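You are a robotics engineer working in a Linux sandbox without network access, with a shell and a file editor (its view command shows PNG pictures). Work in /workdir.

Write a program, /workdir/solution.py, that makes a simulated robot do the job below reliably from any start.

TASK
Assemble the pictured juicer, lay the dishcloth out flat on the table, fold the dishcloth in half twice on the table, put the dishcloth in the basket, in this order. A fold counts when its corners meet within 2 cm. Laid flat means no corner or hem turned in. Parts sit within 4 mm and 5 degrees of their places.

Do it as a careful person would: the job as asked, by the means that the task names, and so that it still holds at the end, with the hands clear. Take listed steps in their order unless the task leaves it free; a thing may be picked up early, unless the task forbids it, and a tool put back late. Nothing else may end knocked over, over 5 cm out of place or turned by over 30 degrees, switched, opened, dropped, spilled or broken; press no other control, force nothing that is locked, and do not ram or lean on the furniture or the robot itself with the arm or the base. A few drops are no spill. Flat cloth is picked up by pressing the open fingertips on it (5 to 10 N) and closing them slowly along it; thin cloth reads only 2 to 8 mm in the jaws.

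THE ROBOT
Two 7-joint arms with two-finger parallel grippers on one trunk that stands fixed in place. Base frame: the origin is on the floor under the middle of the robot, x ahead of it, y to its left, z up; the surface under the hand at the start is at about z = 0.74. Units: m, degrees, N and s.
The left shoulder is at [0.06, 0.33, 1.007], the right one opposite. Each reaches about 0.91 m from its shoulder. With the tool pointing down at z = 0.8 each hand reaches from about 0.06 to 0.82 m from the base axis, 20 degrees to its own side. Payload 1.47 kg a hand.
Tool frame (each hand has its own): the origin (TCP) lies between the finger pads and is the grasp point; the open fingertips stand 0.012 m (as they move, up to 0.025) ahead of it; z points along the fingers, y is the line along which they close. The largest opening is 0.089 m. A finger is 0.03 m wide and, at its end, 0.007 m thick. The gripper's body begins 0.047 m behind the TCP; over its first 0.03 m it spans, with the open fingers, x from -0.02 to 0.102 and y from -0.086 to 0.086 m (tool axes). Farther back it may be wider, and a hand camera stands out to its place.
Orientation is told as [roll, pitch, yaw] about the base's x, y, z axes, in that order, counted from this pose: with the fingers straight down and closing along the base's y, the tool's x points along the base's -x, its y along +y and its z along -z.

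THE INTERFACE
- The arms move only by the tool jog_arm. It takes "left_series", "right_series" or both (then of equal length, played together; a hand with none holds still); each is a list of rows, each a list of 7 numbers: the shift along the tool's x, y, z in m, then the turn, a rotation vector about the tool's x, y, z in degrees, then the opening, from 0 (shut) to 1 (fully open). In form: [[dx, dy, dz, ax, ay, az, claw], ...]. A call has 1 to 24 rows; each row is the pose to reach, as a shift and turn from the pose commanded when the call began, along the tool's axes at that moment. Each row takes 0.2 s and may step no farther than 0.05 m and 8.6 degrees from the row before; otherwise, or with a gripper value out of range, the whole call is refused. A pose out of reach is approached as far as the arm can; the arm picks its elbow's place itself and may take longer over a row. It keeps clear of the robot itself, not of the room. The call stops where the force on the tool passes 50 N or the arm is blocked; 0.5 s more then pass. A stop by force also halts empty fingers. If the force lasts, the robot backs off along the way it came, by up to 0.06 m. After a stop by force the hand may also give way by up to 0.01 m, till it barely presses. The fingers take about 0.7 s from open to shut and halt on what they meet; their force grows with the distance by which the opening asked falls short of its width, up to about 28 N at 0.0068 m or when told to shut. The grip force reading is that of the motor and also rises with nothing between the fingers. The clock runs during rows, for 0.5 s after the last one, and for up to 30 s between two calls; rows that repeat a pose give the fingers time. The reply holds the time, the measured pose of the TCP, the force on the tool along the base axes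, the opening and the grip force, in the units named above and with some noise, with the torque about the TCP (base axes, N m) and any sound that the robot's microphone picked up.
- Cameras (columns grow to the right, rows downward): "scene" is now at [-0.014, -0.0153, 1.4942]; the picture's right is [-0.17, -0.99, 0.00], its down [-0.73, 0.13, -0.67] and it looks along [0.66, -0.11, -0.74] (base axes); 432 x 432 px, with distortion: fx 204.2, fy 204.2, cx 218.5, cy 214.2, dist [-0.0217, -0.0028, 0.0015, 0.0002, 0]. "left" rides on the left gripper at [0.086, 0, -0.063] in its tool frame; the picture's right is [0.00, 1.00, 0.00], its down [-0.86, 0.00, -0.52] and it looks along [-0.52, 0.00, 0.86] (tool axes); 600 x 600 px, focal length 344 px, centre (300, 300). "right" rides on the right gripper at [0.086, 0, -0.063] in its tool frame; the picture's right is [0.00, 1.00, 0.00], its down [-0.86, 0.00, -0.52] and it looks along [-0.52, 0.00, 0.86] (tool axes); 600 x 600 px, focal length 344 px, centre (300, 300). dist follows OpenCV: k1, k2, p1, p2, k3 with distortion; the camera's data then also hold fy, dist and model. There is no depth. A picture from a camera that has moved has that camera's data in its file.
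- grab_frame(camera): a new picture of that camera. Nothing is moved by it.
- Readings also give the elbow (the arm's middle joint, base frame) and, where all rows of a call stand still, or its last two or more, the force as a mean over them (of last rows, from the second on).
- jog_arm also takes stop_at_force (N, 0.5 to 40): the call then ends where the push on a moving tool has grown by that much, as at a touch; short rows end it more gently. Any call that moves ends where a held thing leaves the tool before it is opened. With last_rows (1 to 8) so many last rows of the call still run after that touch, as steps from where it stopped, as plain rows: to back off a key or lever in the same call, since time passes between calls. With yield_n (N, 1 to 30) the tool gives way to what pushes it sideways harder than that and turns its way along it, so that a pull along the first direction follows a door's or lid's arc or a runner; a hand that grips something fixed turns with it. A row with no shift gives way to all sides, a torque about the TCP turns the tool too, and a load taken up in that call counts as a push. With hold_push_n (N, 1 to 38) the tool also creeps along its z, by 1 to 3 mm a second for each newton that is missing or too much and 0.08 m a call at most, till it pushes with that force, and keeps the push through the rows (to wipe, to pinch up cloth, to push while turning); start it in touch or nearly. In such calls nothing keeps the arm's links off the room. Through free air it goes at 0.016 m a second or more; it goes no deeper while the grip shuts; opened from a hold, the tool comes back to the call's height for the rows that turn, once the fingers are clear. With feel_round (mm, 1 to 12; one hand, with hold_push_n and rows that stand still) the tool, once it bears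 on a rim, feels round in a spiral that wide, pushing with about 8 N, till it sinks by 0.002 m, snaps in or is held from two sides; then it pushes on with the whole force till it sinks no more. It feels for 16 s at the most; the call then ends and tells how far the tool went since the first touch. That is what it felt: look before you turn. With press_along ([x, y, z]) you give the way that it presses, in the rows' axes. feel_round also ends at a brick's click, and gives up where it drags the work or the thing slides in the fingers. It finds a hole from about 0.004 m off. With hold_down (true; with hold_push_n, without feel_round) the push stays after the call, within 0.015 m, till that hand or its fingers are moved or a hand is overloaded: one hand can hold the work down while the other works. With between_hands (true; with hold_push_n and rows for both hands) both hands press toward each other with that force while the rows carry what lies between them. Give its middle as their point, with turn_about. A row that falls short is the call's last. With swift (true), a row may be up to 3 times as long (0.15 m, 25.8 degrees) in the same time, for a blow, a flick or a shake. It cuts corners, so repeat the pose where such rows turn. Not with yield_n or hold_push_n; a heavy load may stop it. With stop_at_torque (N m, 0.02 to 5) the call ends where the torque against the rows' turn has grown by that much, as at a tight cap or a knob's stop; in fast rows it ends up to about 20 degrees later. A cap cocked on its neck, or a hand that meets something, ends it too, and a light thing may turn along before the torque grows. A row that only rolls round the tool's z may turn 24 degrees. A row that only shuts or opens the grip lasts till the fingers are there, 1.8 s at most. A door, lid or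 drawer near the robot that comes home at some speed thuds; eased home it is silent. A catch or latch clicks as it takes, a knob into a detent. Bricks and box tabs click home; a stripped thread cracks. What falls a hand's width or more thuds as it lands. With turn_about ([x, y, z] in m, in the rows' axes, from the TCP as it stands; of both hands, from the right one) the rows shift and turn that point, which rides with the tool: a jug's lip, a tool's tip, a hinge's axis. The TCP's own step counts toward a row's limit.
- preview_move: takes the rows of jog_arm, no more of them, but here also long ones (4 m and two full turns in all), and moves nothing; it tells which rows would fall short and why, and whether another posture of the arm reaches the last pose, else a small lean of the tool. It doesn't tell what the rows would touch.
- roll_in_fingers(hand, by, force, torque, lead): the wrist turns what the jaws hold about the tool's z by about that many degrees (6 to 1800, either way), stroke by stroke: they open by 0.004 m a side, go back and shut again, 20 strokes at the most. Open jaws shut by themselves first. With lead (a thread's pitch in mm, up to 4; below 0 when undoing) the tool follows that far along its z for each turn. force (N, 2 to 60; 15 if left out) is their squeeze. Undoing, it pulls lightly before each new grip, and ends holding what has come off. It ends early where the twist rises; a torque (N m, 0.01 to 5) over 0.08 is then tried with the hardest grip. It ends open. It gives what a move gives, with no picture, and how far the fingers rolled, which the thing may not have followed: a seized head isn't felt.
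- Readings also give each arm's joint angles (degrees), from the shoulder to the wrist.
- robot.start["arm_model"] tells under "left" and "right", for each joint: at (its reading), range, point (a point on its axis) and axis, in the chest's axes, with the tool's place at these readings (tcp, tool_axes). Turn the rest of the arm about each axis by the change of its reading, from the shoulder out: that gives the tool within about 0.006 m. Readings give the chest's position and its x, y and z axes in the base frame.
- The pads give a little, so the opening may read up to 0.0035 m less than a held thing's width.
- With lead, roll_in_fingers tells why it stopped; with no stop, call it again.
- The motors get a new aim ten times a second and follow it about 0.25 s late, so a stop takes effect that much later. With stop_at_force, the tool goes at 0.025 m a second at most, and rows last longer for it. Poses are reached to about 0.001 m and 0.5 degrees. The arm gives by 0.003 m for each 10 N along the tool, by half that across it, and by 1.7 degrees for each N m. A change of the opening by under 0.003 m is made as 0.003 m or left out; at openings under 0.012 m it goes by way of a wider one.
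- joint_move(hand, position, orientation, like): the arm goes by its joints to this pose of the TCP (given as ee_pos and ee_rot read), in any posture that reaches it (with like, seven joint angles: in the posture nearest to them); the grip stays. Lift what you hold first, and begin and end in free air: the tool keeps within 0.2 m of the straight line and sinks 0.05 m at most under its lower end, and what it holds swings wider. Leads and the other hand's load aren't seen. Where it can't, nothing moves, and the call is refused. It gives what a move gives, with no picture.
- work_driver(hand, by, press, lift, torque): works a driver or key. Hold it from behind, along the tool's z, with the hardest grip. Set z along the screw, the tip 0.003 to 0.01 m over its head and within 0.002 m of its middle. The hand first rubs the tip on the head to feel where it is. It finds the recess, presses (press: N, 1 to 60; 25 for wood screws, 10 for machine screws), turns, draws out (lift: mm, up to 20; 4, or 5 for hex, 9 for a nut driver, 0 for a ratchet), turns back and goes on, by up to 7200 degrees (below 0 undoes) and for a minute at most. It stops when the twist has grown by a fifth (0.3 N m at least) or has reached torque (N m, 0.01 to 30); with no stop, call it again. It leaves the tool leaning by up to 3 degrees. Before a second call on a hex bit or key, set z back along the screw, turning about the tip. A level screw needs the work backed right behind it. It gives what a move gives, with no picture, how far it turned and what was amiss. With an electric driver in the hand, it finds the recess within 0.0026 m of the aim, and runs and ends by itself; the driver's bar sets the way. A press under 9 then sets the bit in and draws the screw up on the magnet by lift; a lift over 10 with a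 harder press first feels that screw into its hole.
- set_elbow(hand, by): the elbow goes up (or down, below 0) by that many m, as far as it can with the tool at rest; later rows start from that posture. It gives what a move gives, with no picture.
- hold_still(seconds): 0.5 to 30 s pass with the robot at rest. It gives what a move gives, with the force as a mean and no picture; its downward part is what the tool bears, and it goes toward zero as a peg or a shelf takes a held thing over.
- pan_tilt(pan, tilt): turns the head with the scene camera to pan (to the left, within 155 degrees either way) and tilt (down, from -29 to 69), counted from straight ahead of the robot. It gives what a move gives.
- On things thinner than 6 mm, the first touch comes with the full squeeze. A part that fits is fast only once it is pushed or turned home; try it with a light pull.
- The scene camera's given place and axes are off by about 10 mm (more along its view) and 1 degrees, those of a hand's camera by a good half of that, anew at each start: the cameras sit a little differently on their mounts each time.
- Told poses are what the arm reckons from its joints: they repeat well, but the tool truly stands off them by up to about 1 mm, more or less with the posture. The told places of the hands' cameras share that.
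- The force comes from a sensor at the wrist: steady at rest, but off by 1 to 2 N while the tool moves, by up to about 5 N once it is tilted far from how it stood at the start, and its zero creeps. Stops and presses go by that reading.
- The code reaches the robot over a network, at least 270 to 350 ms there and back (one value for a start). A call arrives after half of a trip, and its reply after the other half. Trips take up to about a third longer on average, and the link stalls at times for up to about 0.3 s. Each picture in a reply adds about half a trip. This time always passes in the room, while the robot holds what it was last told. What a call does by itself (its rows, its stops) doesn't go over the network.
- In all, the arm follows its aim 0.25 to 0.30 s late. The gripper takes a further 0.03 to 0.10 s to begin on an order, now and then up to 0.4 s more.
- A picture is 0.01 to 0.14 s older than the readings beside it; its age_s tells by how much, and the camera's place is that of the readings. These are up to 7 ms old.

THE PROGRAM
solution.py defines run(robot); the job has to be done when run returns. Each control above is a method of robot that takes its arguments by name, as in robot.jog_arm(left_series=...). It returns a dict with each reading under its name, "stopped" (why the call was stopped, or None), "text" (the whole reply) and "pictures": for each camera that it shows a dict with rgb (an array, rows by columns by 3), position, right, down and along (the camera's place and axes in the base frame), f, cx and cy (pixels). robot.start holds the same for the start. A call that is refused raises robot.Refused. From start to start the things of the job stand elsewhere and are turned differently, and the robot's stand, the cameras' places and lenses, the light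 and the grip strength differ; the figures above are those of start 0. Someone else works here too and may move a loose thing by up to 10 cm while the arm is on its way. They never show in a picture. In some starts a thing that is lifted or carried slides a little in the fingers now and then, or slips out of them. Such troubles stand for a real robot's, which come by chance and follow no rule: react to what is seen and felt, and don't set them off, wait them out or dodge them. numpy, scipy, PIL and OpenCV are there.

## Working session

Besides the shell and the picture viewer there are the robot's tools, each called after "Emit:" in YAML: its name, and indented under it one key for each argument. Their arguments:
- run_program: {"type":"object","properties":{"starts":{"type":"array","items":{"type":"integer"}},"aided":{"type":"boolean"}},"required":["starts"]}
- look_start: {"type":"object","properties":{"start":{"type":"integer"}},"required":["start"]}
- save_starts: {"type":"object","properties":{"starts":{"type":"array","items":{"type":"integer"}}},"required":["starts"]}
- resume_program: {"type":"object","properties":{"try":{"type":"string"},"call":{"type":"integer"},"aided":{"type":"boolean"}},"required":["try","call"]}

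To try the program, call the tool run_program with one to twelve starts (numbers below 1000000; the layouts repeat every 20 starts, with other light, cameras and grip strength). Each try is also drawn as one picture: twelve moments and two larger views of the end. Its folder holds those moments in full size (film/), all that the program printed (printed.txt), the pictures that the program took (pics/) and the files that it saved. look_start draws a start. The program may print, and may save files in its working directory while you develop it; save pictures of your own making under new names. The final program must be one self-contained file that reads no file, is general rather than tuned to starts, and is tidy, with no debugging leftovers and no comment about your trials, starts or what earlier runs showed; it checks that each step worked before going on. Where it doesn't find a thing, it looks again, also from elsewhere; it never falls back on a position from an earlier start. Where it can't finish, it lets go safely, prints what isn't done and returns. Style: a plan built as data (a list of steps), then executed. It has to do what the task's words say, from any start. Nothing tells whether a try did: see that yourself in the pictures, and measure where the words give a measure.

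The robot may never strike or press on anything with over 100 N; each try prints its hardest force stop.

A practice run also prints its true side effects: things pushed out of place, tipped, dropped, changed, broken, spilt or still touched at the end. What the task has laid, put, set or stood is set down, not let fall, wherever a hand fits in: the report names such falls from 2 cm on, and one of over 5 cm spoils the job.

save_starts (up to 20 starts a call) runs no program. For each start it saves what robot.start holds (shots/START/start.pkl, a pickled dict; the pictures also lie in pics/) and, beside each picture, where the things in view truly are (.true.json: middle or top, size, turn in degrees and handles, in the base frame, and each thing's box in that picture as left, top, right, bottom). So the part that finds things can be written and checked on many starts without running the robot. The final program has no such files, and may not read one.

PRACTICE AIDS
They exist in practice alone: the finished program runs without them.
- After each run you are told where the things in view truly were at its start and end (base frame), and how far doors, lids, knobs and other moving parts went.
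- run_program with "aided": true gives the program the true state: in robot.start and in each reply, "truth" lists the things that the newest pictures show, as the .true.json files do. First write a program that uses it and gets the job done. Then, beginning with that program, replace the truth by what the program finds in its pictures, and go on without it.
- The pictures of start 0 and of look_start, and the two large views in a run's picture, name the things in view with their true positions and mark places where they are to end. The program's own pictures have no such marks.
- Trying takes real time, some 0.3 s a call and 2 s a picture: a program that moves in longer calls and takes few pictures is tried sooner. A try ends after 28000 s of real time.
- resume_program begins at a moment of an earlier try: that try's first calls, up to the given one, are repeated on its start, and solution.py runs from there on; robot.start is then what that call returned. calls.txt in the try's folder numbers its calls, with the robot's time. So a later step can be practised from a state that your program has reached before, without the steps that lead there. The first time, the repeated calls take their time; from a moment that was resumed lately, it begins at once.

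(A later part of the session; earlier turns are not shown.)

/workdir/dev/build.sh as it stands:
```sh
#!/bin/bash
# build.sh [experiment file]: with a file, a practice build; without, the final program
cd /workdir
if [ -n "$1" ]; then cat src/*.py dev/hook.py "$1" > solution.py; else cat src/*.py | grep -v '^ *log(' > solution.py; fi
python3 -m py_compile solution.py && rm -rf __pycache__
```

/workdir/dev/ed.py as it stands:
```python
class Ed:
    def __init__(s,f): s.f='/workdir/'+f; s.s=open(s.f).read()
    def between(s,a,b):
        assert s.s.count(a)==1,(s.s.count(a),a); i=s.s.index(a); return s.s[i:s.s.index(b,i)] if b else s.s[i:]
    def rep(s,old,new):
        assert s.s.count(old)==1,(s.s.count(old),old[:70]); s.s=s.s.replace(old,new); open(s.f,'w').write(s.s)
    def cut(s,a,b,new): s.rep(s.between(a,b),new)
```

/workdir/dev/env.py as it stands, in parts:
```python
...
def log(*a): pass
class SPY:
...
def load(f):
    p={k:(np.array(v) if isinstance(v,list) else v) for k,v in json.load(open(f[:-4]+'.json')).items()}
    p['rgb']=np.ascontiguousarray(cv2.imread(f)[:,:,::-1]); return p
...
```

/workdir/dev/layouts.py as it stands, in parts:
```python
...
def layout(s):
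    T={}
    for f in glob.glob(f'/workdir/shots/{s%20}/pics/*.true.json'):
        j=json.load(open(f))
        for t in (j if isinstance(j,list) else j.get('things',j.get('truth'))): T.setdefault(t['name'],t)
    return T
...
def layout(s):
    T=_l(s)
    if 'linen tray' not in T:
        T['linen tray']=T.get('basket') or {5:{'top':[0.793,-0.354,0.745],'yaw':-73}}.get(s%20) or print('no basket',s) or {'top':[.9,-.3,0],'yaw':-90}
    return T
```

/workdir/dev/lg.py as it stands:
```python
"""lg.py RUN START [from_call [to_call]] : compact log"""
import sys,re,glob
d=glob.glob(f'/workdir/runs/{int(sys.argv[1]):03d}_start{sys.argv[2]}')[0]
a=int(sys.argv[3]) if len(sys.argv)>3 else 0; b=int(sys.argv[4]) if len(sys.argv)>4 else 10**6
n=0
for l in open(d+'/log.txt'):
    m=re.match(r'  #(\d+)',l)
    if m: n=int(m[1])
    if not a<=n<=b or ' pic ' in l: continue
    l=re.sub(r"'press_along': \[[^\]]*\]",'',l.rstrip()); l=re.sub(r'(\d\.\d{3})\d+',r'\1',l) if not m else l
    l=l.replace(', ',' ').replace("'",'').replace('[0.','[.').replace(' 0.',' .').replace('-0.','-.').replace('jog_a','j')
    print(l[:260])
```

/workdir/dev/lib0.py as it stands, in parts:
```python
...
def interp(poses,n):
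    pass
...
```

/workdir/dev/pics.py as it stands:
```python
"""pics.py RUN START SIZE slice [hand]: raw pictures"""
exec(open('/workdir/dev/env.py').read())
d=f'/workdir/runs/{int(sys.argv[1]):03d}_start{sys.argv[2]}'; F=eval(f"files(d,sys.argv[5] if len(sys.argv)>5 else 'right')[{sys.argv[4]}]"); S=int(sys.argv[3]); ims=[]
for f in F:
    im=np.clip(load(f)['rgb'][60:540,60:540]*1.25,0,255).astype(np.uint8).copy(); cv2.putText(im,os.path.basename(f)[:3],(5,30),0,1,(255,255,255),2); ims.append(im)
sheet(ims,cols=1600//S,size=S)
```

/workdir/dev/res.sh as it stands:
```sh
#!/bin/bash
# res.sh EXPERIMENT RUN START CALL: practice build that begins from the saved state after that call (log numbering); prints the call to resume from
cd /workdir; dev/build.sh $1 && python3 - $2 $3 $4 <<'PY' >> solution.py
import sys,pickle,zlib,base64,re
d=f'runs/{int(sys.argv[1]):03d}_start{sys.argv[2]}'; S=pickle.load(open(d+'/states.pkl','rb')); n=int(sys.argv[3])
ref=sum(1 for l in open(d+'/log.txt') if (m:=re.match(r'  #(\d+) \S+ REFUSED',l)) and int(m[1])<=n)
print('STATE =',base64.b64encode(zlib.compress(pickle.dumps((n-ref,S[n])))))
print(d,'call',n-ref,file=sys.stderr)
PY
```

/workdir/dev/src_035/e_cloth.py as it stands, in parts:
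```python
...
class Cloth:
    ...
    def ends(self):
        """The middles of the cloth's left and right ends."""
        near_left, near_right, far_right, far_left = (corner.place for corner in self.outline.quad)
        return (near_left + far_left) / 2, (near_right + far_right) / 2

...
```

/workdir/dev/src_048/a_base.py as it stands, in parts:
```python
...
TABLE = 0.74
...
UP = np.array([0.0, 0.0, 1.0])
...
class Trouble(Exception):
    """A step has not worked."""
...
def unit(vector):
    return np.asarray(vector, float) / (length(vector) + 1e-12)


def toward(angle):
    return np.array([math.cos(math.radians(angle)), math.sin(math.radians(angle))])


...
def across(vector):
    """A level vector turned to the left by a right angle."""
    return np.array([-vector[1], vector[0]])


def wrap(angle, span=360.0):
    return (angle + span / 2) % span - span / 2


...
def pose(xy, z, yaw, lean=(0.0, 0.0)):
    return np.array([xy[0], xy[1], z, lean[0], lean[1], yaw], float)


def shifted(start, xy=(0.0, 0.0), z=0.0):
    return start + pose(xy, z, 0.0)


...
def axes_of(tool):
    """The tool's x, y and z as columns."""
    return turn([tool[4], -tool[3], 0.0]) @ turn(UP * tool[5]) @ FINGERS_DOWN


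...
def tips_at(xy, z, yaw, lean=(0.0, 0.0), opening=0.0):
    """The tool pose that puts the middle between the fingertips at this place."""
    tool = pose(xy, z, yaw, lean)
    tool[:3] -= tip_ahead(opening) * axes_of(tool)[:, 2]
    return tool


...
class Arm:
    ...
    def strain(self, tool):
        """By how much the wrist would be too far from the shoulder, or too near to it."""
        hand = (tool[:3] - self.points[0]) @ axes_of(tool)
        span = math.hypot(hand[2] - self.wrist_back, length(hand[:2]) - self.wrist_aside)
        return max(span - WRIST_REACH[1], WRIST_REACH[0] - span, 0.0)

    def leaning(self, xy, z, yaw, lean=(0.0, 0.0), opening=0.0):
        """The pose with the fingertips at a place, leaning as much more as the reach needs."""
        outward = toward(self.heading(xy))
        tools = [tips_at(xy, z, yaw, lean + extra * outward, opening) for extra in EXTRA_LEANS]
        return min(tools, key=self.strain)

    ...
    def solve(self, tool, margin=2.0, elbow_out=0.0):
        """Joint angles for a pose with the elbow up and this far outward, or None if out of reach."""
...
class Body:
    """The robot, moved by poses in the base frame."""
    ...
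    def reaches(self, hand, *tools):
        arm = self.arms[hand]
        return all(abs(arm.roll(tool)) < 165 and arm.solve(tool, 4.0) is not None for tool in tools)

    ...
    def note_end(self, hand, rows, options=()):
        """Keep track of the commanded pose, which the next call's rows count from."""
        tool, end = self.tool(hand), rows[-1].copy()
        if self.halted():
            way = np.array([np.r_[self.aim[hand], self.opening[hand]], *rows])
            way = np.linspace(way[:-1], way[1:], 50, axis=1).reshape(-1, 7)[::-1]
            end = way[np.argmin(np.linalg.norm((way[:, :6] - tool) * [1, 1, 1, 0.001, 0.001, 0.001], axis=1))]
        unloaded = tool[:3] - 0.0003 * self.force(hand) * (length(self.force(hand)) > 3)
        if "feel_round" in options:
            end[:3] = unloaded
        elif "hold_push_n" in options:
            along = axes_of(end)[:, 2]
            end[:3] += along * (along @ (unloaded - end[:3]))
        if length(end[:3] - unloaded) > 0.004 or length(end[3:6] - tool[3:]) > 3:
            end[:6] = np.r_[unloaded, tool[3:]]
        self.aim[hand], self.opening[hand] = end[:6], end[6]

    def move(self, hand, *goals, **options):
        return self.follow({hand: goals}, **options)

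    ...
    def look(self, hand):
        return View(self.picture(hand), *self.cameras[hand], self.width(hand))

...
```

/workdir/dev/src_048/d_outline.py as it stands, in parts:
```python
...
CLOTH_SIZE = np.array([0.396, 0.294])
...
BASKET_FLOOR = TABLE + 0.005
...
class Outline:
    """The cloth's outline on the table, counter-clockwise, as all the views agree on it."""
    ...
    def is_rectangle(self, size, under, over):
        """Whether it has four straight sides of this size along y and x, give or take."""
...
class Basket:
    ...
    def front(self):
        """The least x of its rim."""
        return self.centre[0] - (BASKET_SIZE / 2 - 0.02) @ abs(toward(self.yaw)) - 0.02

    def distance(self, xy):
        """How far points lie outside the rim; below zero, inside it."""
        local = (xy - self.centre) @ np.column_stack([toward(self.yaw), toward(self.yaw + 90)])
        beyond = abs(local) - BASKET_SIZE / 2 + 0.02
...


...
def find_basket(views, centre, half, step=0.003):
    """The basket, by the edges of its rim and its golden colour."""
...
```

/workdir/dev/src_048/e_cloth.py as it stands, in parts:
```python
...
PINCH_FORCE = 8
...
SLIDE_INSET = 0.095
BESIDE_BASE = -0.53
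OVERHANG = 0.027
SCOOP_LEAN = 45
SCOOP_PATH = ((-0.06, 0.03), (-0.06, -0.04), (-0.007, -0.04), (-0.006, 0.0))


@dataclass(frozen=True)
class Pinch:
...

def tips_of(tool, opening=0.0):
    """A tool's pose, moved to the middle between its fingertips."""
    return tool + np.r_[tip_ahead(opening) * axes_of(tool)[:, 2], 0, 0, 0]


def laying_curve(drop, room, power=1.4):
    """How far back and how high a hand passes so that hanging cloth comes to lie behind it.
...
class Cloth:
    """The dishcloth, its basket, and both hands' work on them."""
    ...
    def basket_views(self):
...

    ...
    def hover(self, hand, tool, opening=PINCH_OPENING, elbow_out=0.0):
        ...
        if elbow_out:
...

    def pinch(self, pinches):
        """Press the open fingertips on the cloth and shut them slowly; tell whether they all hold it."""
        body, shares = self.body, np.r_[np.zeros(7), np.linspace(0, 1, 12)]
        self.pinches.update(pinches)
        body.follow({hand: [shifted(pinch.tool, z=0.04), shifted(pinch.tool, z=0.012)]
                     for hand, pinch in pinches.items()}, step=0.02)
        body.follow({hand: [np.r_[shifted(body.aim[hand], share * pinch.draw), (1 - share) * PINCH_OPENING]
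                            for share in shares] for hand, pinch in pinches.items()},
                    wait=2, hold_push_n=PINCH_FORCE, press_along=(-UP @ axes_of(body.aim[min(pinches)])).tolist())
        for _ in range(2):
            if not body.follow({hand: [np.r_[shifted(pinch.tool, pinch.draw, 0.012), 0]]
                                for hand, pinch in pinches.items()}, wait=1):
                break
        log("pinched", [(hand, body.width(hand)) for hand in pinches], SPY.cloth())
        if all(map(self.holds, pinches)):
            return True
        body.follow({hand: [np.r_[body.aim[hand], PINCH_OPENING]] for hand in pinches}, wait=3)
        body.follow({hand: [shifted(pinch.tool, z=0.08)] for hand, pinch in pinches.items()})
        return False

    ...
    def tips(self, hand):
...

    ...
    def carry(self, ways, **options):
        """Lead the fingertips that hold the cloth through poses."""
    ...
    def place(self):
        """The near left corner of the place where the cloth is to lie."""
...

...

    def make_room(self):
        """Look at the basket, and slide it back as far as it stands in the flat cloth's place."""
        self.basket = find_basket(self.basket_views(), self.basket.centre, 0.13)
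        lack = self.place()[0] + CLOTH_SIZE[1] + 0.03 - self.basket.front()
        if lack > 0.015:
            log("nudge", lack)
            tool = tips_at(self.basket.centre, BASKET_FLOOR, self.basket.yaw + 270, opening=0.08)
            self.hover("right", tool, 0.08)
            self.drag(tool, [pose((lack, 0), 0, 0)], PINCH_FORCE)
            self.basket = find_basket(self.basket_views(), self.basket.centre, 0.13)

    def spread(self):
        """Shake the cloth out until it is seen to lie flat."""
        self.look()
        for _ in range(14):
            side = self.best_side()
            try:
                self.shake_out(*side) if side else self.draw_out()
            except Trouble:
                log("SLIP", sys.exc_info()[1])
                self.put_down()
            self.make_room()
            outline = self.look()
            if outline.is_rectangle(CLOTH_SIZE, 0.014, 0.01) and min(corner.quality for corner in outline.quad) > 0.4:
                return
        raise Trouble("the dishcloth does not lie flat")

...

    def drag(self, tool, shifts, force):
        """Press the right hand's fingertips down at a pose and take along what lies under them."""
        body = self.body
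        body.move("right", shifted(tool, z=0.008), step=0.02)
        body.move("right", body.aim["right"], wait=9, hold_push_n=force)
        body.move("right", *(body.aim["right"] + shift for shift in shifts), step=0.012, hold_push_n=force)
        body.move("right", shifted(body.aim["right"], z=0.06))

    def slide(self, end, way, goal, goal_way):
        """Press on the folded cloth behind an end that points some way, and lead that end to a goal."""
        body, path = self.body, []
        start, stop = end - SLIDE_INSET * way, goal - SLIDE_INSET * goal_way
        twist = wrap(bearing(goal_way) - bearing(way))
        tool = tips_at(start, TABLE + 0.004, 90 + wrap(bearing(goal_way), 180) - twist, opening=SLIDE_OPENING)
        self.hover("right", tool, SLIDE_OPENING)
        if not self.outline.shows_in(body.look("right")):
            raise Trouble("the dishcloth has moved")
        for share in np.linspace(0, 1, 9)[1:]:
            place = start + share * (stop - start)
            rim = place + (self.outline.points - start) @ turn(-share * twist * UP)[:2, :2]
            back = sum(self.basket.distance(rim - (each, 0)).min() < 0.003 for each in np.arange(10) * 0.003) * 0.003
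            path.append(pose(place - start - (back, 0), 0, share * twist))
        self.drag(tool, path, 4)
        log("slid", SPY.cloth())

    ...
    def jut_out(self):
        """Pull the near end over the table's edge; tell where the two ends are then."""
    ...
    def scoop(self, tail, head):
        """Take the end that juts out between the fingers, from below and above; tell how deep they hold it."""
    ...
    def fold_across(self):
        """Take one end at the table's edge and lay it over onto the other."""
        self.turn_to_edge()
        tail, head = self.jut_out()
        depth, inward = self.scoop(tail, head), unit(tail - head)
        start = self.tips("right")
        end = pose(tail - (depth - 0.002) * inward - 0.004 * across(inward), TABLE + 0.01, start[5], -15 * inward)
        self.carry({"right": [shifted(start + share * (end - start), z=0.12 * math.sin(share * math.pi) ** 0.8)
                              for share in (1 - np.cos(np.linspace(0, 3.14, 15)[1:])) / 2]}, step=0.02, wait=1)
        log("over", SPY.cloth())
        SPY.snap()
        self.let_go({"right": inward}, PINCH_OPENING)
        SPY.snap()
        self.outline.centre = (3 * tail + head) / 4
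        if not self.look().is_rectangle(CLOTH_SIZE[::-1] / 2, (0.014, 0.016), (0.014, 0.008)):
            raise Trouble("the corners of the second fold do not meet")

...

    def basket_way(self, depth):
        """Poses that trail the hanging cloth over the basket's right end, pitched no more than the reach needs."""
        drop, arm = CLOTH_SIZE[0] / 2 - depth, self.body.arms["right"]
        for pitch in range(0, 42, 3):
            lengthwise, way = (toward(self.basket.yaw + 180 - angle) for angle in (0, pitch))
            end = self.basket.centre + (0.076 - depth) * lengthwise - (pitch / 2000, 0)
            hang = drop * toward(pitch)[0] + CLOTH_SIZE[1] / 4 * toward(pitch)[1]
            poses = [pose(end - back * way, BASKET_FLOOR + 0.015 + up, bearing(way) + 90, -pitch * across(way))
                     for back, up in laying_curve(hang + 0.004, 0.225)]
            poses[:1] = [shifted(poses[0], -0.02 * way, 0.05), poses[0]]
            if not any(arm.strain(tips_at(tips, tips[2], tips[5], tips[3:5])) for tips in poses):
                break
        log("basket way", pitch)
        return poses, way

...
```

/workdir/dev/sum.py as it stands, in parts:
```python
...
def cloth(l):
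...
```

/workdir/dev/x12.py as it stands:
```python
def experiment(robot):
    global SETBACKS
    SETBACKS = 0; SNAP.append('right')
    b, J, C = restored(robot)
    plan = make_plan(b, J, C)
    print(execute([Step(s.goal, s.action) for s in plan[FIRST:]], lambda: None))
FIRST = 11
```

```bash
cd /workdir && cat > /tmp/e1.py <<'EOF'
exec(open('/workdir/dev/ed.py').read())
A=Ed('src/a_base.py')
A.rep('''            along = axes_of(end)[:, 2]
''','''            along = axes_of(self.aim[hand]) @ options.get("press_along", UP)
''')
E=Ed('src/e_cloth.py')
E.rep('''        end = pose(tail - (depth - 0.002) * inward - 0.004 * across(inward), TABLE + 0.01, start[5], -15 * inward)''',
'''        end = pose(tail - (depth + 0.003) * inward, TABLE + 0.01, start[5], -15 * inward)''')
E.cut('''    def drag(self, tool''','''    def slide(''','''    def drag(self, tool, shifts, force):
        """Press the right hand's fingertips down at a pose and take along what lies under them."""
        body, push = self.body, pushing_down(tool, force)
        body.move("right", shifted(tool, z=0.008), step=0.02)
        body.move("right", body.aim["right"], wait=9, **push)
        body.move("right", *(body.aim["right"] + shift for shift in shifts), step=0.012, **push)
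        body.move("right", shifted(body.aim["right"], z=0.06))

''')
E.rep('''                    wait=2, hold_push_n=PINCH_FORCE, press_along=(-UP @ axes_of(body.aim[min(pinches)])).tolist())''',
'''                    wait=2, **pushing_down(body.aim[min(pinches)], PINCH_FORCE))''')
E.rep('''def tips_of(tool''','''def pushing_down(tool, force):
    return {"hold_push_n": force, "press_along": (-UP @ axes_of(tool)).tolist()}


def tips_of(tool''')
E.rep('''        body, path = self.body, []
        start, stop = end - SLIDE_INSET * way, goal - SLIDE_INSET * goal_way
''','''        body, path, inset = self.body, [], min(SLIDE_INSET, (end - self.outline.centre) @ way)
        start, stop = end - inset * way, goal - inset * goal_way
''')
E.cut('''    def make_room(self)''','''    def spread(''','''    def shift_basket(self, shift):
        """Slide the basket by pressing on its floor."""
        log("nudge", shift)
        tool = self.body.arms["right"].leaning(self.basket.centre - (0.02, 0), BASKET_FLOOR + 0.004,
                                               self.basket.yaw + 270, opening=0.08)
        self.hover("right", tool, 0.08)
        self.drag(tool, [pose(shift, 0, 0)], PINCH_FORCE)
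        self.basket = find_basket(self.basket_views(), self.basket.centre, 0.13)

    def make_room(self):
        """Look at the basket, and slide it back as far as it stands in the flat cloth's place."""
        self.basket = find_basket(self.basket_views(), self.basket.centre, 0.13)
        lack = self.place()[0] + CLOTH_SIZE[1] + 0.04 - self.basket.front()
        if lack > 0.01:
            self.shift_basket((lack, 0))

''')
E.cut('''    def basket_way(self''','','''    def turn_packet(self):
        """Turn the folded cloth so that its closed long side faces the table's edge."""
        left, right = self.outline.ends(toward(-90))
        goal = np.array([self.edge + 0.005, max(BESIDE_BASE - 0.02, self.end + 0.085)])
        self.slide(right, unit(right - left), goal, toward(180))
        self.outline.centre = goal + (CLOTH_SIZE[1] / 4, 0)
        if not self.look().is_rectangle(CLOTH_SIZE / 2, 0.018, 0.016):
            raise Trouble("the folded dishcloth has come apart")

    def basket_way(self, depth, run_up):
        """Fingertip poses that trail the hanging cloth in over the basket's far rim."""
        outward, drop = toward(self.basket.yaw + 90), CLOTH_SIZE[1] / 2 - depth
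        short = CLOTH_SIZE[1] / 4 - depth
        return [pose(self.basket.centre + (back - short) * outward, BASKET_FLOOR + 0.017 + up, self.basket.yaw + 180,
                     np.interp(up, (0, 0.06), STOW_LEANS) * outward) for back, up in laying_curve(drop, short + run_up)]

    def overreach(self, way):
        return max(self.body.arms["right"].strain(tips_at(tips, tips[2], tips[5], tips[3:5])) for tips in way)

    def fetch_basket(self):
        """Look at the basket, and slide it nearer as far as its far rim is out of reach."""
        self.basket = find_basket(self.basket_views(), self.basket.centre, 0.13)
        lack = self.overreach(self.basket_way(SCOOP_DEPTH, RUN_UPS[-1]))
        if lack:
            self.shift_basket((-lack - 0.005, 0))

    def stow(self):
        """Take the folded cloth by its closed side and lay it in the basket, trailing it over the far rim."""
        body = self.body
        self.turn_packet()
        self.fetch_basket()
        depth = self.scoop(*self.jut_out())
        laying = min((self.basket_way(depth, run_up) for run_up in RUN_UPS), key=self.overreach)
        start, over = self.tips("right"), shifted(laying[0], -0.04 * unit(laying[0][3:5]), 0.065)
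        lifting = [shifted(start, (back, 0), up) for back, up in laying_curve(over[2] - TABLE, 0.09)[::-1]]
        self.carry({"right": [*lifting, over, laying[0]]}, step=0.02, wait=2)
        log("over", laying[0], SPY.cloth())
        SPY.snap()
        self.carry({"right": laying[1:]}, step=0.02)
        log("laid", SPY.cloth())
        SPY.snap()
        _, closing, ahead = axes_of(body.aim["right"]).T
        opened = body.aim["right"] + np.r_[0.01 * closing * np.sign(closing[2]), 0, 0, 0]
        body.move("right", np.r_[opened, 0.02], wait=3)
        body.move("right", opened - np.r_[0.07 * ahead, 0, 0, 0], step=0.012)
        log("released", SPY.cloth())
        SPY.snap()
        views = self.basket_views()
        self.basket, self.outline = find_basket(views, self.basket.centre, 0.05), Outline(views, self.basket.centre)
        log("look", SPY.outline(self.outline))
        log("stowed", self.basket.distance(self.outline.points).max())
        if self.basket.distance(self.outline.points).max() > 0.01:
            raise Trouble("the dishcloth is not in the basket")
''')
E.rep('''SCOOP_LEAN = 45
''','''SCOOP_DEPTH = 0.021
SCOOP_LEAN = 45
''')
E.rep('''(-0.007, -0.04), (-0.006, 0.0))
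''','''(-0.007, -0.04), (-0.006, 0.0))
STOW_LEANS = (28, 55)
RUN_UPS = (0.125, 0.115, 0.105, 0.095)
''')
EOF
python3 /tmp/e1.py && cat > dev/t_stow.py <<'EOF'
exec(open('/workdir/dev/env.py').read())
class R: pass
for s in range(20):
    r=R(); r.start=pickle.load(open(f'/workdir/shots/{s}/start.pkl','rb')); b=Body(r); C=Cloth(b,None)
    T={t['name']:t for f in glob.glob(f'/workdir/shots/{s}/pics/*.true.json') for t in (lambda j:j if isinstance(j,list) else j.get('things',j))(json.load(open(f)))}
    t=T.get('basket') or T['linen tray']; C.basket=Basket(np.array((t.get('centre') or t['top'])[:2]),wrap(t['yaw']+90,180)-90)
    W=C.basket_way(.021,.095)
    print(s,C.basket,[round(C.overreach(C.basket_way(.021,u)),3) for u in RUN_UPS],[round(C.overreach([w]),3) for w in W[::3]], b.reaches('right',*[tips_at(t,t[2],t[5],t[3:5]) for t in W[::4]]))
print(np.array(W))
EOF
python3 dev/t_stow.py
```

```text
0 Basket(centre=array([ 0.771, -0.402]), yaw=-116.0) [0.0, 0.0, 0.0, 0.0] [0.0, 0.0, 0.0, 0.0, 0.0, 0.0] TrueTraceback (most recent call last):
  File "/workdir/dev/t_stow.py", line 6, in <module>
    t=T.get('basket') or T['linen tray']; C.basket=Basket(np.array((t.get('centre') or t['top'])[:2]),wrap(t['yaw']+90,180)-90)
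                         ~^^^^^^^^^^^^^^
KeyError: 'linen tray'
```

```bash
cd /workdir && cat dev/bway.py | head -20; ls dev/cache | head -20; cat dev/layouts.py | head -20
```

```text
exec(open('/workdir/dev/env.py').read())
exec(open('/workdir/dev/layouts.py').read())
st=pickle.load(open('/workdir/shots/0/start.pkl','rb')); arm=Arm(st,'right')
for s in range(20):
    T=layout(s); b=T['linen tray']; B=Basket(np.array((b.get('top') or b['centre'])[:2]),b['yaw']); out=[]
    if s==1: B=Basket(np.array([.839,-.25]),-90)
    drop=.177
    for sense in (-1,1):
        for pitch in range(0,60,3):
            lengthwise, way = (sense * toward(B.yaw + sense * angle) for angle in (0, pitch))
            end = B.centre + 0.052 * lengthwise - (pitch / 2000, 0)
            hang = drop * toward(pitch)[0] + CLOTH_SIZE[1] / 4 * toward(pitch)[1]
            poses = [pose(end - back * way, BASKET_FLOOR + 0.012 + up, bearing(sense * way) + 270,
                          pitch * sense * across(way)) for back, up in laying_curve(hang + 0.007, 0.22)]
            poses.insert(0,shifted(poses[0],z=.05))
            if not any(arm.strain(tips_at(tips, tips[2], tips[5], tips[3:5])) for tips in poses): break
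        out.append((sense,pitch,poses[0][:2].round(3).tolist()))
    L=T.get('leaflet'); 
    print(s,B.centre,B.yaw,out,L and (L['centre'][0], round(L['centre'][1]-.21,3)))
007_start0_left.pkl
007_start0_right.pkl
007_start14_left.pkl
007_start14_right.pkl
007_start16_left.pkl
007_start16_right.pkl
007_start3_left.pkl
007_start3_right.pkl
007_start5_left.pkl
007_start5_right.pkl
007_start7_left.pkl
007_start7_right.pkl
a_base_old.py
outlines.pkl
import json,glob,numpy as np,pickle
def layout(s):
    T={}
    for f in glob.glob(f'/workdir/shots/{s%20}/pics/*.true.json'):
        j=json.load(open(f))
        for t in (j if isinstance(j,list) else j.get('things',j.get('truth'))): T.setdefault(t['name'],t)
    return T
_l=layout
def layout(s):
    T=_l(s)
    if 'linen tray' not in T:
        T['linen tray']=T.get('basket') or {5:{'top':[0.793,-0.354,0.745],'yaw':-73}}.get(s%20) or print('no basket',s) or {'top':[.9,-.3,0],'yaw':-90}
    return T
```

```bash
cd /workdir && cat > dev/t_stow.py <<'EOF'
exec(open('/workdir/dev/env.py').read())
exec(open('/workdir/dev/layouts.py').read())
class R: pass
for s in range(20):
    r=R(); r.start=pickle.load(open(f'/workdir/shots/{s}/start.pkl','rb')); b=Body(r); C=Cloth(b,None)
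    t=layout(s)['linen tray']; C.basket=Basket(np.array((t.get('centre') or t['top'])[:2]),wrap(t['yaw']+90,180)-90)
    if s==1: C.basket=Basket(np.array([.839,-.25]),-90)
    W=C.basket_way(.021,.095)
    print(s,C.basket.centre,C.basket.yaw,np.array([C.overreach(C.basket_way(.021,u)) for u in RUN_UPS]).round(3),np.array([C.overreach([w]) for w in W[::3]]).round(3), b.reaches('right',*[tips_at(t,t[2],t[5],t[3:5]) for t in W[::4]]))
print(np.array(W))
EOF
python3 dev/t_stow.py
```

```text
0 [ 0.771 -0.402] -116.0 [0. 0. 0. 0.] [0. 0. 0. 0. 0. 0.] True
no basket 1
1 [ 0.839 -0.25 ] -90 [0.006 0.    0.    0.   ] [0. 0. 0. 0. 0. 0.] True
2 [ 0.742 -0.302] -81.0 [0. 0. 0. 0.] [0. 0. 0. 0. 0. 0.] True
3 [ 0.8   -0.346] -98.0 [0. 0. 0. 0.] [0. 0. 0. 0. 0. 0.] True
4 [ 0.765 -0.295] -77.0 [0. 0. 0. 0.] [0. 0. 0. 0. 0. 0.] True
5 [ 0.793 -0.354] -73.0 [0. 0. 0. 0.] [0. 0. 0. 0. 0. 0.] True
6 [ 0.85  -0.393] -72.0 [0.016 0.007 0.    0.   ] [0. 0. 0. 0. 0. 0.] True
7 [ 0.698 -0.414] -78.0 [0. 0. 0. 0.] [0. 0. 0. 0. 0. 0.] True
8 [ 0.656 -0.336] -109.0 [0. 0. 0. 0.] [0. 0. 0. 0. 0. 0.] False
9 [ 0.695 -0.234] -62.0 [0. 0. 0. 0.] [0. 0. 0. 0. 0. 0.] True
10 [ 0.768 -0.276] -102.0 [0. 0. 0. 0.] [0. 0. 0. 0. 0. 0.] True
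11 [ 0.706 -0.408] -86.0 [0. 0. 0. 0.] [0. 0. 0. 0. 0. 0.] True
12 [ 0.819 -0.398] -94.0 [0. 0. 0. 0.] [0. 0. 0. 0. 0. 0.] True
13 [ 0.777 -0.225] -116.0 [0. 0. 0. 0.] [0. 0. 0. 0. 0. 0.] True
14 [ 0.869 -0.412] -61.0 [0.04  0.032 0.024 0.016] [0.016 0.    0.    0.    0.    0.   ] False
15 [ 0.882 -0.25 ] -74.0 [0.048 0.039 0.029 0.019] [0.019 0.    0.    0.    0.    0.   ] False
16 [ 0.838 -0.242] -81.0 [0.006 0.    0.    0.   ] [0. 0. 0. 0. 0. 0.] True
17 [ 0.811 -0.249] -94.0 [0. 0. 0. 0.] [0. 0. 0. 0. 0. 0.] True
18 [ 0.789 -0.352] -82.0 [0. 0. 0. 0.] [0. 0. 0. 0. 0. 0.] True
19 [ 0.683 -0.265] -93.0 [0. 0. 0. 0.] [0. 0. 0. 0. 0. 0.] True
[[ 0.7779 -0.27    0.868  54.9246 -2.8785 87.    ]
 [ 0.7671 -0.2694  0.868  54.9246 -2.8785 87.    ]
 [ 0.7616 -0.2691  0.867  54.9246 -2.8785 87.    ]
 [ 0.7524 -0.2686  0.8642 54.9246 -2.8785 87.    ]
 [ 0.7413 -0.2681  0.8596 54.9246 -2.8785 87.    ]
 [ 0.729  -0.2674  0.8533 54.9246 -2.8785 87.    ]
 [ 0.7161 -0.2667  0.8456 54.9246 -2.8785 87.    ]
 [ 0.7031 -0.2661  0.8366 54.9246 -2.8785 87.    ]
 [ 0.6904 -0.2654  0.8266 54.9246 -2.8785 87.    ]
 [ 0.6786 -0.2648  0.816  52.2178 -2.7366 87.    ]
 [ 0.6679 -0.2642  0.805  47.2994 -2.4789 87.    ]
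 [ 0.6587 -0.2637  0.7942 42.4122 -2.2227 87.    ]
 [ 0.6513 -0.2633  0.7838 37.7477 -1.9783 87.    ]
 [ 0.6458 -0.263   0.7744 33.5283 -1.7571 87.    ]
 [ 0.6424 -0.2629  0.7666 30.0484 -1.5748 87.    ]
 [ 0.6413 -0.2628  0.762  27.9616 -1.4654 87.    ]
 [ 0.6306 -0.2623  0.762  27.9616 -1.4654 87.    ]]
```

```bash
cd /workdir && cat >> dev/t_stow.py <<'EOF'
for s in (8,7,19,14):
    t=layout(s)['linen tray']; C.basket=Basket(np.array((t.get('centre') or t['top'])[:2]),wrap(t['yaw']+90,180)-90)
    for t in C.basket_way(.021,.095)[::3]:
        a=b.arms['right'].solve(tips_at(t,t[2],t[5],t[3:5])); print(s,t.round(2),a if a is None else a.round())
print(b.arms['right'].low,b.arms['right'].high)
EOF
python3 dev/t_stow.py | tail -26
```

```text
 [ 0.6306 -0.2623  0.762  27.9616 -1.4654 87.    ]]
8 [  0.75  -0.37   0.87  52.   -17.91  71.  ] [ 30.  36. -25. 118.  36. -23.  85.]
8 [  0.72  -0.36   0.86  52.   -17.91  71.  ] [ 48.  41. -53. 126.  -4. -23. 132.]
8 [  0.69  -0.35   0.85  52.   -17.91  71.  ] None
8 [  0.65  -0.33   0.82  49.44 -17.02  71.  ] None
8 [  0.63  -0.33   0.78  35.74 -12.31  71.  ] [ 43.  29. -34. 137.  24. -14. 102.]
8 [ 0.62 -0.32  0.76 26.47 -9.12 71.  ] [ 30.  26. -29. 133. -16.  -2. 132.]
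7 [  0.79  -0.39   0.87  53.8   11.44 102.  ] [-42.  45.  36. 108. -23. -15.  77.]
7 [  0.77  -0.4    0.86  53.8   11.44 102.  ] [-44.  42.  34. 113. -30. -18.  84.]
7 [  0.73  -0.41   0.85  53.8   11.44 102.  ] [-58.  47.  54. 122.   7. -22.  40.]
7 [  0.69  -0.41   0.82  51.15  10.87 102.  ] [-64.  50.  59. 128.  17. -24.  26.]
7 [  0.67  -0.42   0.78  36.97   7.86 102.  ] [-48.  35.  36. 127.  -8.  -9.  63.]
7 [  0.66  -0.42   0.76  27.39   5.82 102.  ] [-27.  30.  19. 122.  25.   4.  41.]
19 [ 0.78 -0.27  0.87 54.92 -2.88 87.  ] [ 26.  37. -22. 114.   3. -22. 104.]
19 [ 0.75 -0.27  0.86 54.92 -2.88 87.  ] [ 29.  35. -23. 120.   5. -26. 103.]
19 [ 0.72 -0.27  0.85 54.92 -2.88 87.  ] [ 31.  34. -23. 127.   7. -32. 102.]
19 [ 0.68 -0.26  0.82 52.22 -2.74 87.  ] [ 32.  33. -23. 134.   8. -35. 103.]
19 [ 0.65 -0.26  0.78 37.75 -1.98 87.  ] [ 30.  28. -23. 133.  -2. -16. 108.]
19 [ 0.64 -0.26  0.76 27.96 -1.47 87.  ] [ 19.  27. -13. 128. -11.  -2. 113.]
14 [  0.95  -0.37   0.87  48.1   26.66 119.  ] None
14 [  0.93  -0.38   0.86  48.1   26.66 119.  ] [-16.  69.  18.  46.  40.  30.  17.]
14 [  0.9   -0.4    0.85  48.1   26.66 119.  ] [-22.  62.  23.  61.  46.  24.   6.]
14 [  0.87  -0.41   0.82  45.73  25.35 119.  ] [-26.  59.  24.  71.  48.  22.   1.]
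14 [  0.84  -0.43   0.78  33.06  18.33 119.  ] [-21.  58.  14.  70.  30.  29.  22.]
14 [  0.83  -0.43   0.76  24.49  13.57 119.  ] [-16.  61.   8.  62.  19.  37.  34.]
[-175. -116. -175.   -3. -175.  -95. -175.] [175. 118. 175. 181. 175. 178. 175.]
```

```bash
cd /workdir && sed -i 's/^FIRST = .*/FIRST = 13/' dev/x12.py && dev/res.sh dev/x12.py 48 74 210
```

```text
runs/048_start74 call 210
```

Emit:
resume_program:
  try: "048_start74"
  call: 210
  aided: true

```text
start 74: the program ran to its end; ended at 608 s after 56 calls; force stops 0; side effects: none; picture: runs/050_start74/film.png
truly, at the start (base frame, m): juicer stand middle [0.407, -0.016, 0.754], turned 102.0 degrees; juice cup middle [0.572, 0.338, 0.781], turned 15.0 degrees; pip strainer middle [0.397, 0.317, 0.757], turned -85.0 degrees; pulp sieve middle [0.581, 0.02, 0.753], turned 16.0 degrees; lemon cone middle [0.47, 0.203, 0.771], turned -85.0 degrees; dust dome middle [0.588, 0.193, 0.778], turned -85.0 degrees; lime cone middle [0.415, 0.15, 0.761], turned -85.0 degrees; dome grip middle [0.374, 0.211, 0.755], turned -85.0 degrees; dishcloth middle [0.469, -0.451, 0.752], its own corners [[0.62, -0.45, 0.741], [0.521, -0.569, 0.742], [0.386, -0.416, 0.741], [0.437, -0.276, 0.741]], 43% lying open; table top [0.685, 0.165, 0.74], turned 90.0 degrees; linen tray top [0.869, -0.412, 0.745], turned -61.0 degrees; draining tray middle [0.491, 0.257, 0.746], turned -85.0 degrees; leaflet middle [0.818, 0.065, 0.873], turned -91.0 degrees
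truly, at the end (base frame, m): juicer stand middle [0.407, -0.016, 0.754], turned 102.0 degrees; juice cup middle [0.572, 0.338, 0.781], turned 15.0 degrees; pip strainer middle [0.397, 0.317, 0.757], turned -85.0 degrees; pulp sieve middle [0.581, 0.02, 0.753], turned 16.0 degrees; lemon cone middle [0.47, 0.203, 0.771], turned -85.0 degrees; dust dome middle [0.588, 0.193, 0.778], turned -85.0 degrees; lime cone middle [0.415, 0.15, 0.761], turned -85.0 degrees; dome grip middle [0.374, 0.211, 0.755], turned -85.0 degrees; dishcloth middle [0.862, -0.415, 0.754], its own corners [[0.955, -0.426, 0.746], [0.966, -0.462, 0.771], [0.958, -0.452, 0.746], [0.949, -0.454, 0.752]], 25% lying open; table top [0.685, 0.165, 0.74], turned 90.0 degrees; linen tray top [0.871, -0.415, 0.745], turned -61.0 degrees
[]
```

```bash
cd /workdir && python3 dev/lg.py 50 74 | cut -c1-250; python3 dev/pics.py 50 74 400 3:
```

```text
STEP put the dishcloth in the basket
  #211 489.7 j 8  r [.5633 -.5337 .8471] [.0 -.1 179.9] F[.3 .5 .4] w0.0505
shows 198 .924
  #213 492.0 j 4  r [.5632 -.5333 .775] [.0 -.1 179.9] F[.3 .5 .1] w0.0505
  #214 494.8 j 10 {hold_push_n: 4} r [.5636 -.5337 .7663] [.0 .0 179.8] F[-.21 .75 2.28] w0.0508
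  #215 500.4 j 24 {hold_push_n: 4} r [.3673 -.551 .7664] [-.4 .1 90.2] F[1.7 .7 4.2] w0.0508
  #216 502.4 j 2  r [.3661 -.5501 .824] [.1 .0 90.2] F[.2 .5 .1] w0.0505
slid (CLOTH [[.443 -.637 .743] [.435 -.646 .755] [.438 -.651 .742] [.446 -.634 .744]] .26 .761)
  #217 505.0 j 8  r [.3659 -.5495 1.0992] [.1 .1 89.8] F[.2 .2 .3] w0.0505
  #218 508.4 joint 0  r [.3191 -.6299 1.0997] [-.2 16.2 179.7] F[.3 .7 -.2] w0.0505
  #219 510.2 j 3  r [.3192 -.6298 1.0998] [-.2 16.2 179.7] F[.26 .69 -.18] w0.0884
  #221 513.1 joint 0  r [.4156 -.47 1.0707] [-.1 .4 -179.9] F[.4 .5 -.1] w0.0884
look (OUT area .029 whole 1 size .201 .153 [(0.292 -.651 .8) (0.437 -.649 .34) (0.436 -.453 .67) (0.286 -.453 .54)] (CLOTH [[.443 -.637 .743] [.435 -.646 .755] [.438 -.651 .742] [.446 -.634 .744]] .26 .761))
rect [ .000 -.001 -.002  .003] -.007 .003 [(0.54) (0.8) (0.34) (0.67)]
  #223 515.2 j 2  r [.4157 -.47 1.0895] [.0 .1 -179.9] F[.3 .5 .3] w0.0884
  #224 517.5 joint 0  r [.766 -.4925 1.0889] [-.2 40.8 179.8] F[.3 .4 -1.0] w0.0884
  #226 520.2 joint 0  r [.7363 -.3331 1.0788] [-.1 46.1 179.8] F[.0 .6 -1.1] w0.0884
basket .898 Basket(centre=([ .868 -.41 ]) yaw=-60)
nudge (-.020 0)
  #228 525.6 j 11  r [.8424 -.4091 .8438] [12.5 17.0 -148.4] F[.1 .4 -.3] w0.0812
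  #229 528.0 j 4  r [.843 -.4095 .7725] [12.4 17.0 -148.4] F[-.1 .3 2.2] w0.0815
  #230 530.9 j 10 {hold_push_n: 8} r [.8437 -.4053 .7677] [12.2 17.1 -148.3] F[-1.53 2.69 5.89] w0.0809
  #231 532.1 j 2 {hold_push_n: 8} r [.8239 -.4077 .764] [12.7 17.1 -148.4] F[1.8 2.2 3.5] w0.0803
  #232 533.5 j 2  r [.8226 -.4097 .82] [12.7 16.7 -148.3] F[.4 .5 -.3] w0.0792
  #233 536.1 j 8  r [.7822 -.4049 1.0868] [12.7 16.8 -148.1] F[.1 .4 .0] w0.0792
  #234 537.8 joint 0  r [.7642 -.4904 1.0884] [.1 40.8 179.9] F[.3 .5 -.9] w0.0792
  #235 539.5 j 3  r [.7648 -.49 1.0888] [.0 40.9 180.0] F[.18 .44 -.93] w0.0887
  #237 541.4 joint 0  r [.735 -.33 1.0788] [.1 46.3 179.9] F[.9 .5 -.6] w0.0887
basket .890 Basket(centre=([ .87  -.414]) yaw=-60)
  #239 547.9 j 22  r [.3651 -.5523 .8469] [.1 .1 90.6] F[.4 .5 .1] w0.0499
shows 243 .897
  #241 550.2 j 4  r [.3648 -.5516 .7746] [.1 .1 90.6] F[.2 .8 .2] w0.0499
  #242 553.0 j 10 {hold_push_n: 4} r [.3651 -.552 .7665] [.0 .2 90.6] F[-.13 .87 2.31] w0.0499
  #243 555.4 j 8 {hold_push_n: 4} r [.3342 -.5527 .7663] [-.2 .3 90.6] F[1.8 1.0 4.1] w0.0505
  #244 556.6 j 2  r [.3326 -.552 .8248] [-.1 .2 90.6] F[.4 .6 .0] w0.0499
slid (CLOTH [[.412 -.637 .743] [.404 -.646 .755] [.407 -.652 .742] [.415 -.635 .744]] .26 .761)
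jut [ .408 -.551] [ .259  -.553]
  #245 559.9 j 12  r [.2461 -.5521 .809] [-45.2 -.1 90.8] F[.7 .8 -1.2] w0.0853
  #247 564.2 j 15  r [.3007 -.553 .7788] [-44.8 .0 90.8] F[.2 .6 -1.2] w0.0853
  #248 567.6 j 13  r [.2633 -.5526 .7609] [-45.9 .1 90.9] F[3.33 .66 11.46] w0.0055
scooped .005 (CLOTH [[.407 -.637 .744] [.398 -.646 .756] [.401 -.651 .742] [.409 -.635 .745]] .26 .766)
  #250 573.7 j 24  r [.4844 -.5158 .9339] [-46.2 -.6 97.9] F[.0 .4 -1.5] w0.0032
  #251 579.5 j 24  r [.9146 -.3871 .9125] [-59.9 2.8 118.3] F[-.4 1.1 -1.6] w0.0032
  #252 581.1 j 4  r [.9306 -.3763 .8779] [-65.1 5.3 116.9] F[.0 .75 -1.19] w0.0032
over [  .952  -.366   .868   47.631  27.5    120.    ] (CLOTH [[.962 -.392 .749] [1.007 -.422 .759] [.965 -.434 .77] [.963 -.411 .774]] .15 .884)
  #254 585.7 j 16  r [.8132 -.446 .7837] [-27.9 .1 120.2] F[.1 1.0 -.3] w0.0032
laid (CLOTH [[.954 -.426 .746] [.965 -.461 .771] [.958 -.452 .746] [.948 -.454 .753]] .23 .787)
  #256 587.8 j 4  r [.8217 -.4416 .7887] [-27.9 .0 120.1] F[-.03 .86 -.29] w0.0203
  #257 589.9 j 6  r [.793 -.4581 .8505] [-27.9 .0 120.1] F[.1 .9 -.3] w0.0203
released (CLOTH [[.955 -.426 .746] [.966 -.462 .771] [.958 -.452 .746] [.949 -.454 .752]] .25 .775)
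  #259 592.8 j 7  r [.773 -.4552 1.0885] [-28.0 .0 120.3] F[.0 .7 -.1] w0.0203
  #260 597.1 joint 0  r [.7665 -.4938 1.0887] [.0 41.1 179.8] F[.4 .5 -.6] w0.0203
  #261 599.2 j 3  r [.7667 -.4938 1.0891] [.1 41.1 179.9] F[.34 .43 -.67] w0.0887
  #263 601.9 joint 0  r [.7376 -.3361 1.0784] [-.1 46.1 -180.0] F[.4 .8 -.9] w0.0887
basket .817 Basket(centre=([ .871 -.413]) yaw=-60)
look (OUT area .028 whole 1 size .191 .154 [(0.75 -.374 .7) (0.844 -.531 .84) (0.975 -.463 .48) (0.884 -.299 .59)] (CLOTH [[.955 -.426 .746] [.966 -.462 .771] [.958 -.452 .746] [.949 -.454 .752]] .25 .775))
stowed -.020
STEP take the hands clear
  #265 605.8 j 3  r [.7372 -.3338 1.12] [-.1 46.1 -180.0] F[.4 .4 -1.0] w0.0887
  #266 608.2 joint 0  r [.2995 -.5499 1.1199] [-.1 .2 -179.9] F[.6 .6 .0] w0.0887
wall 373 sim 608.2
```

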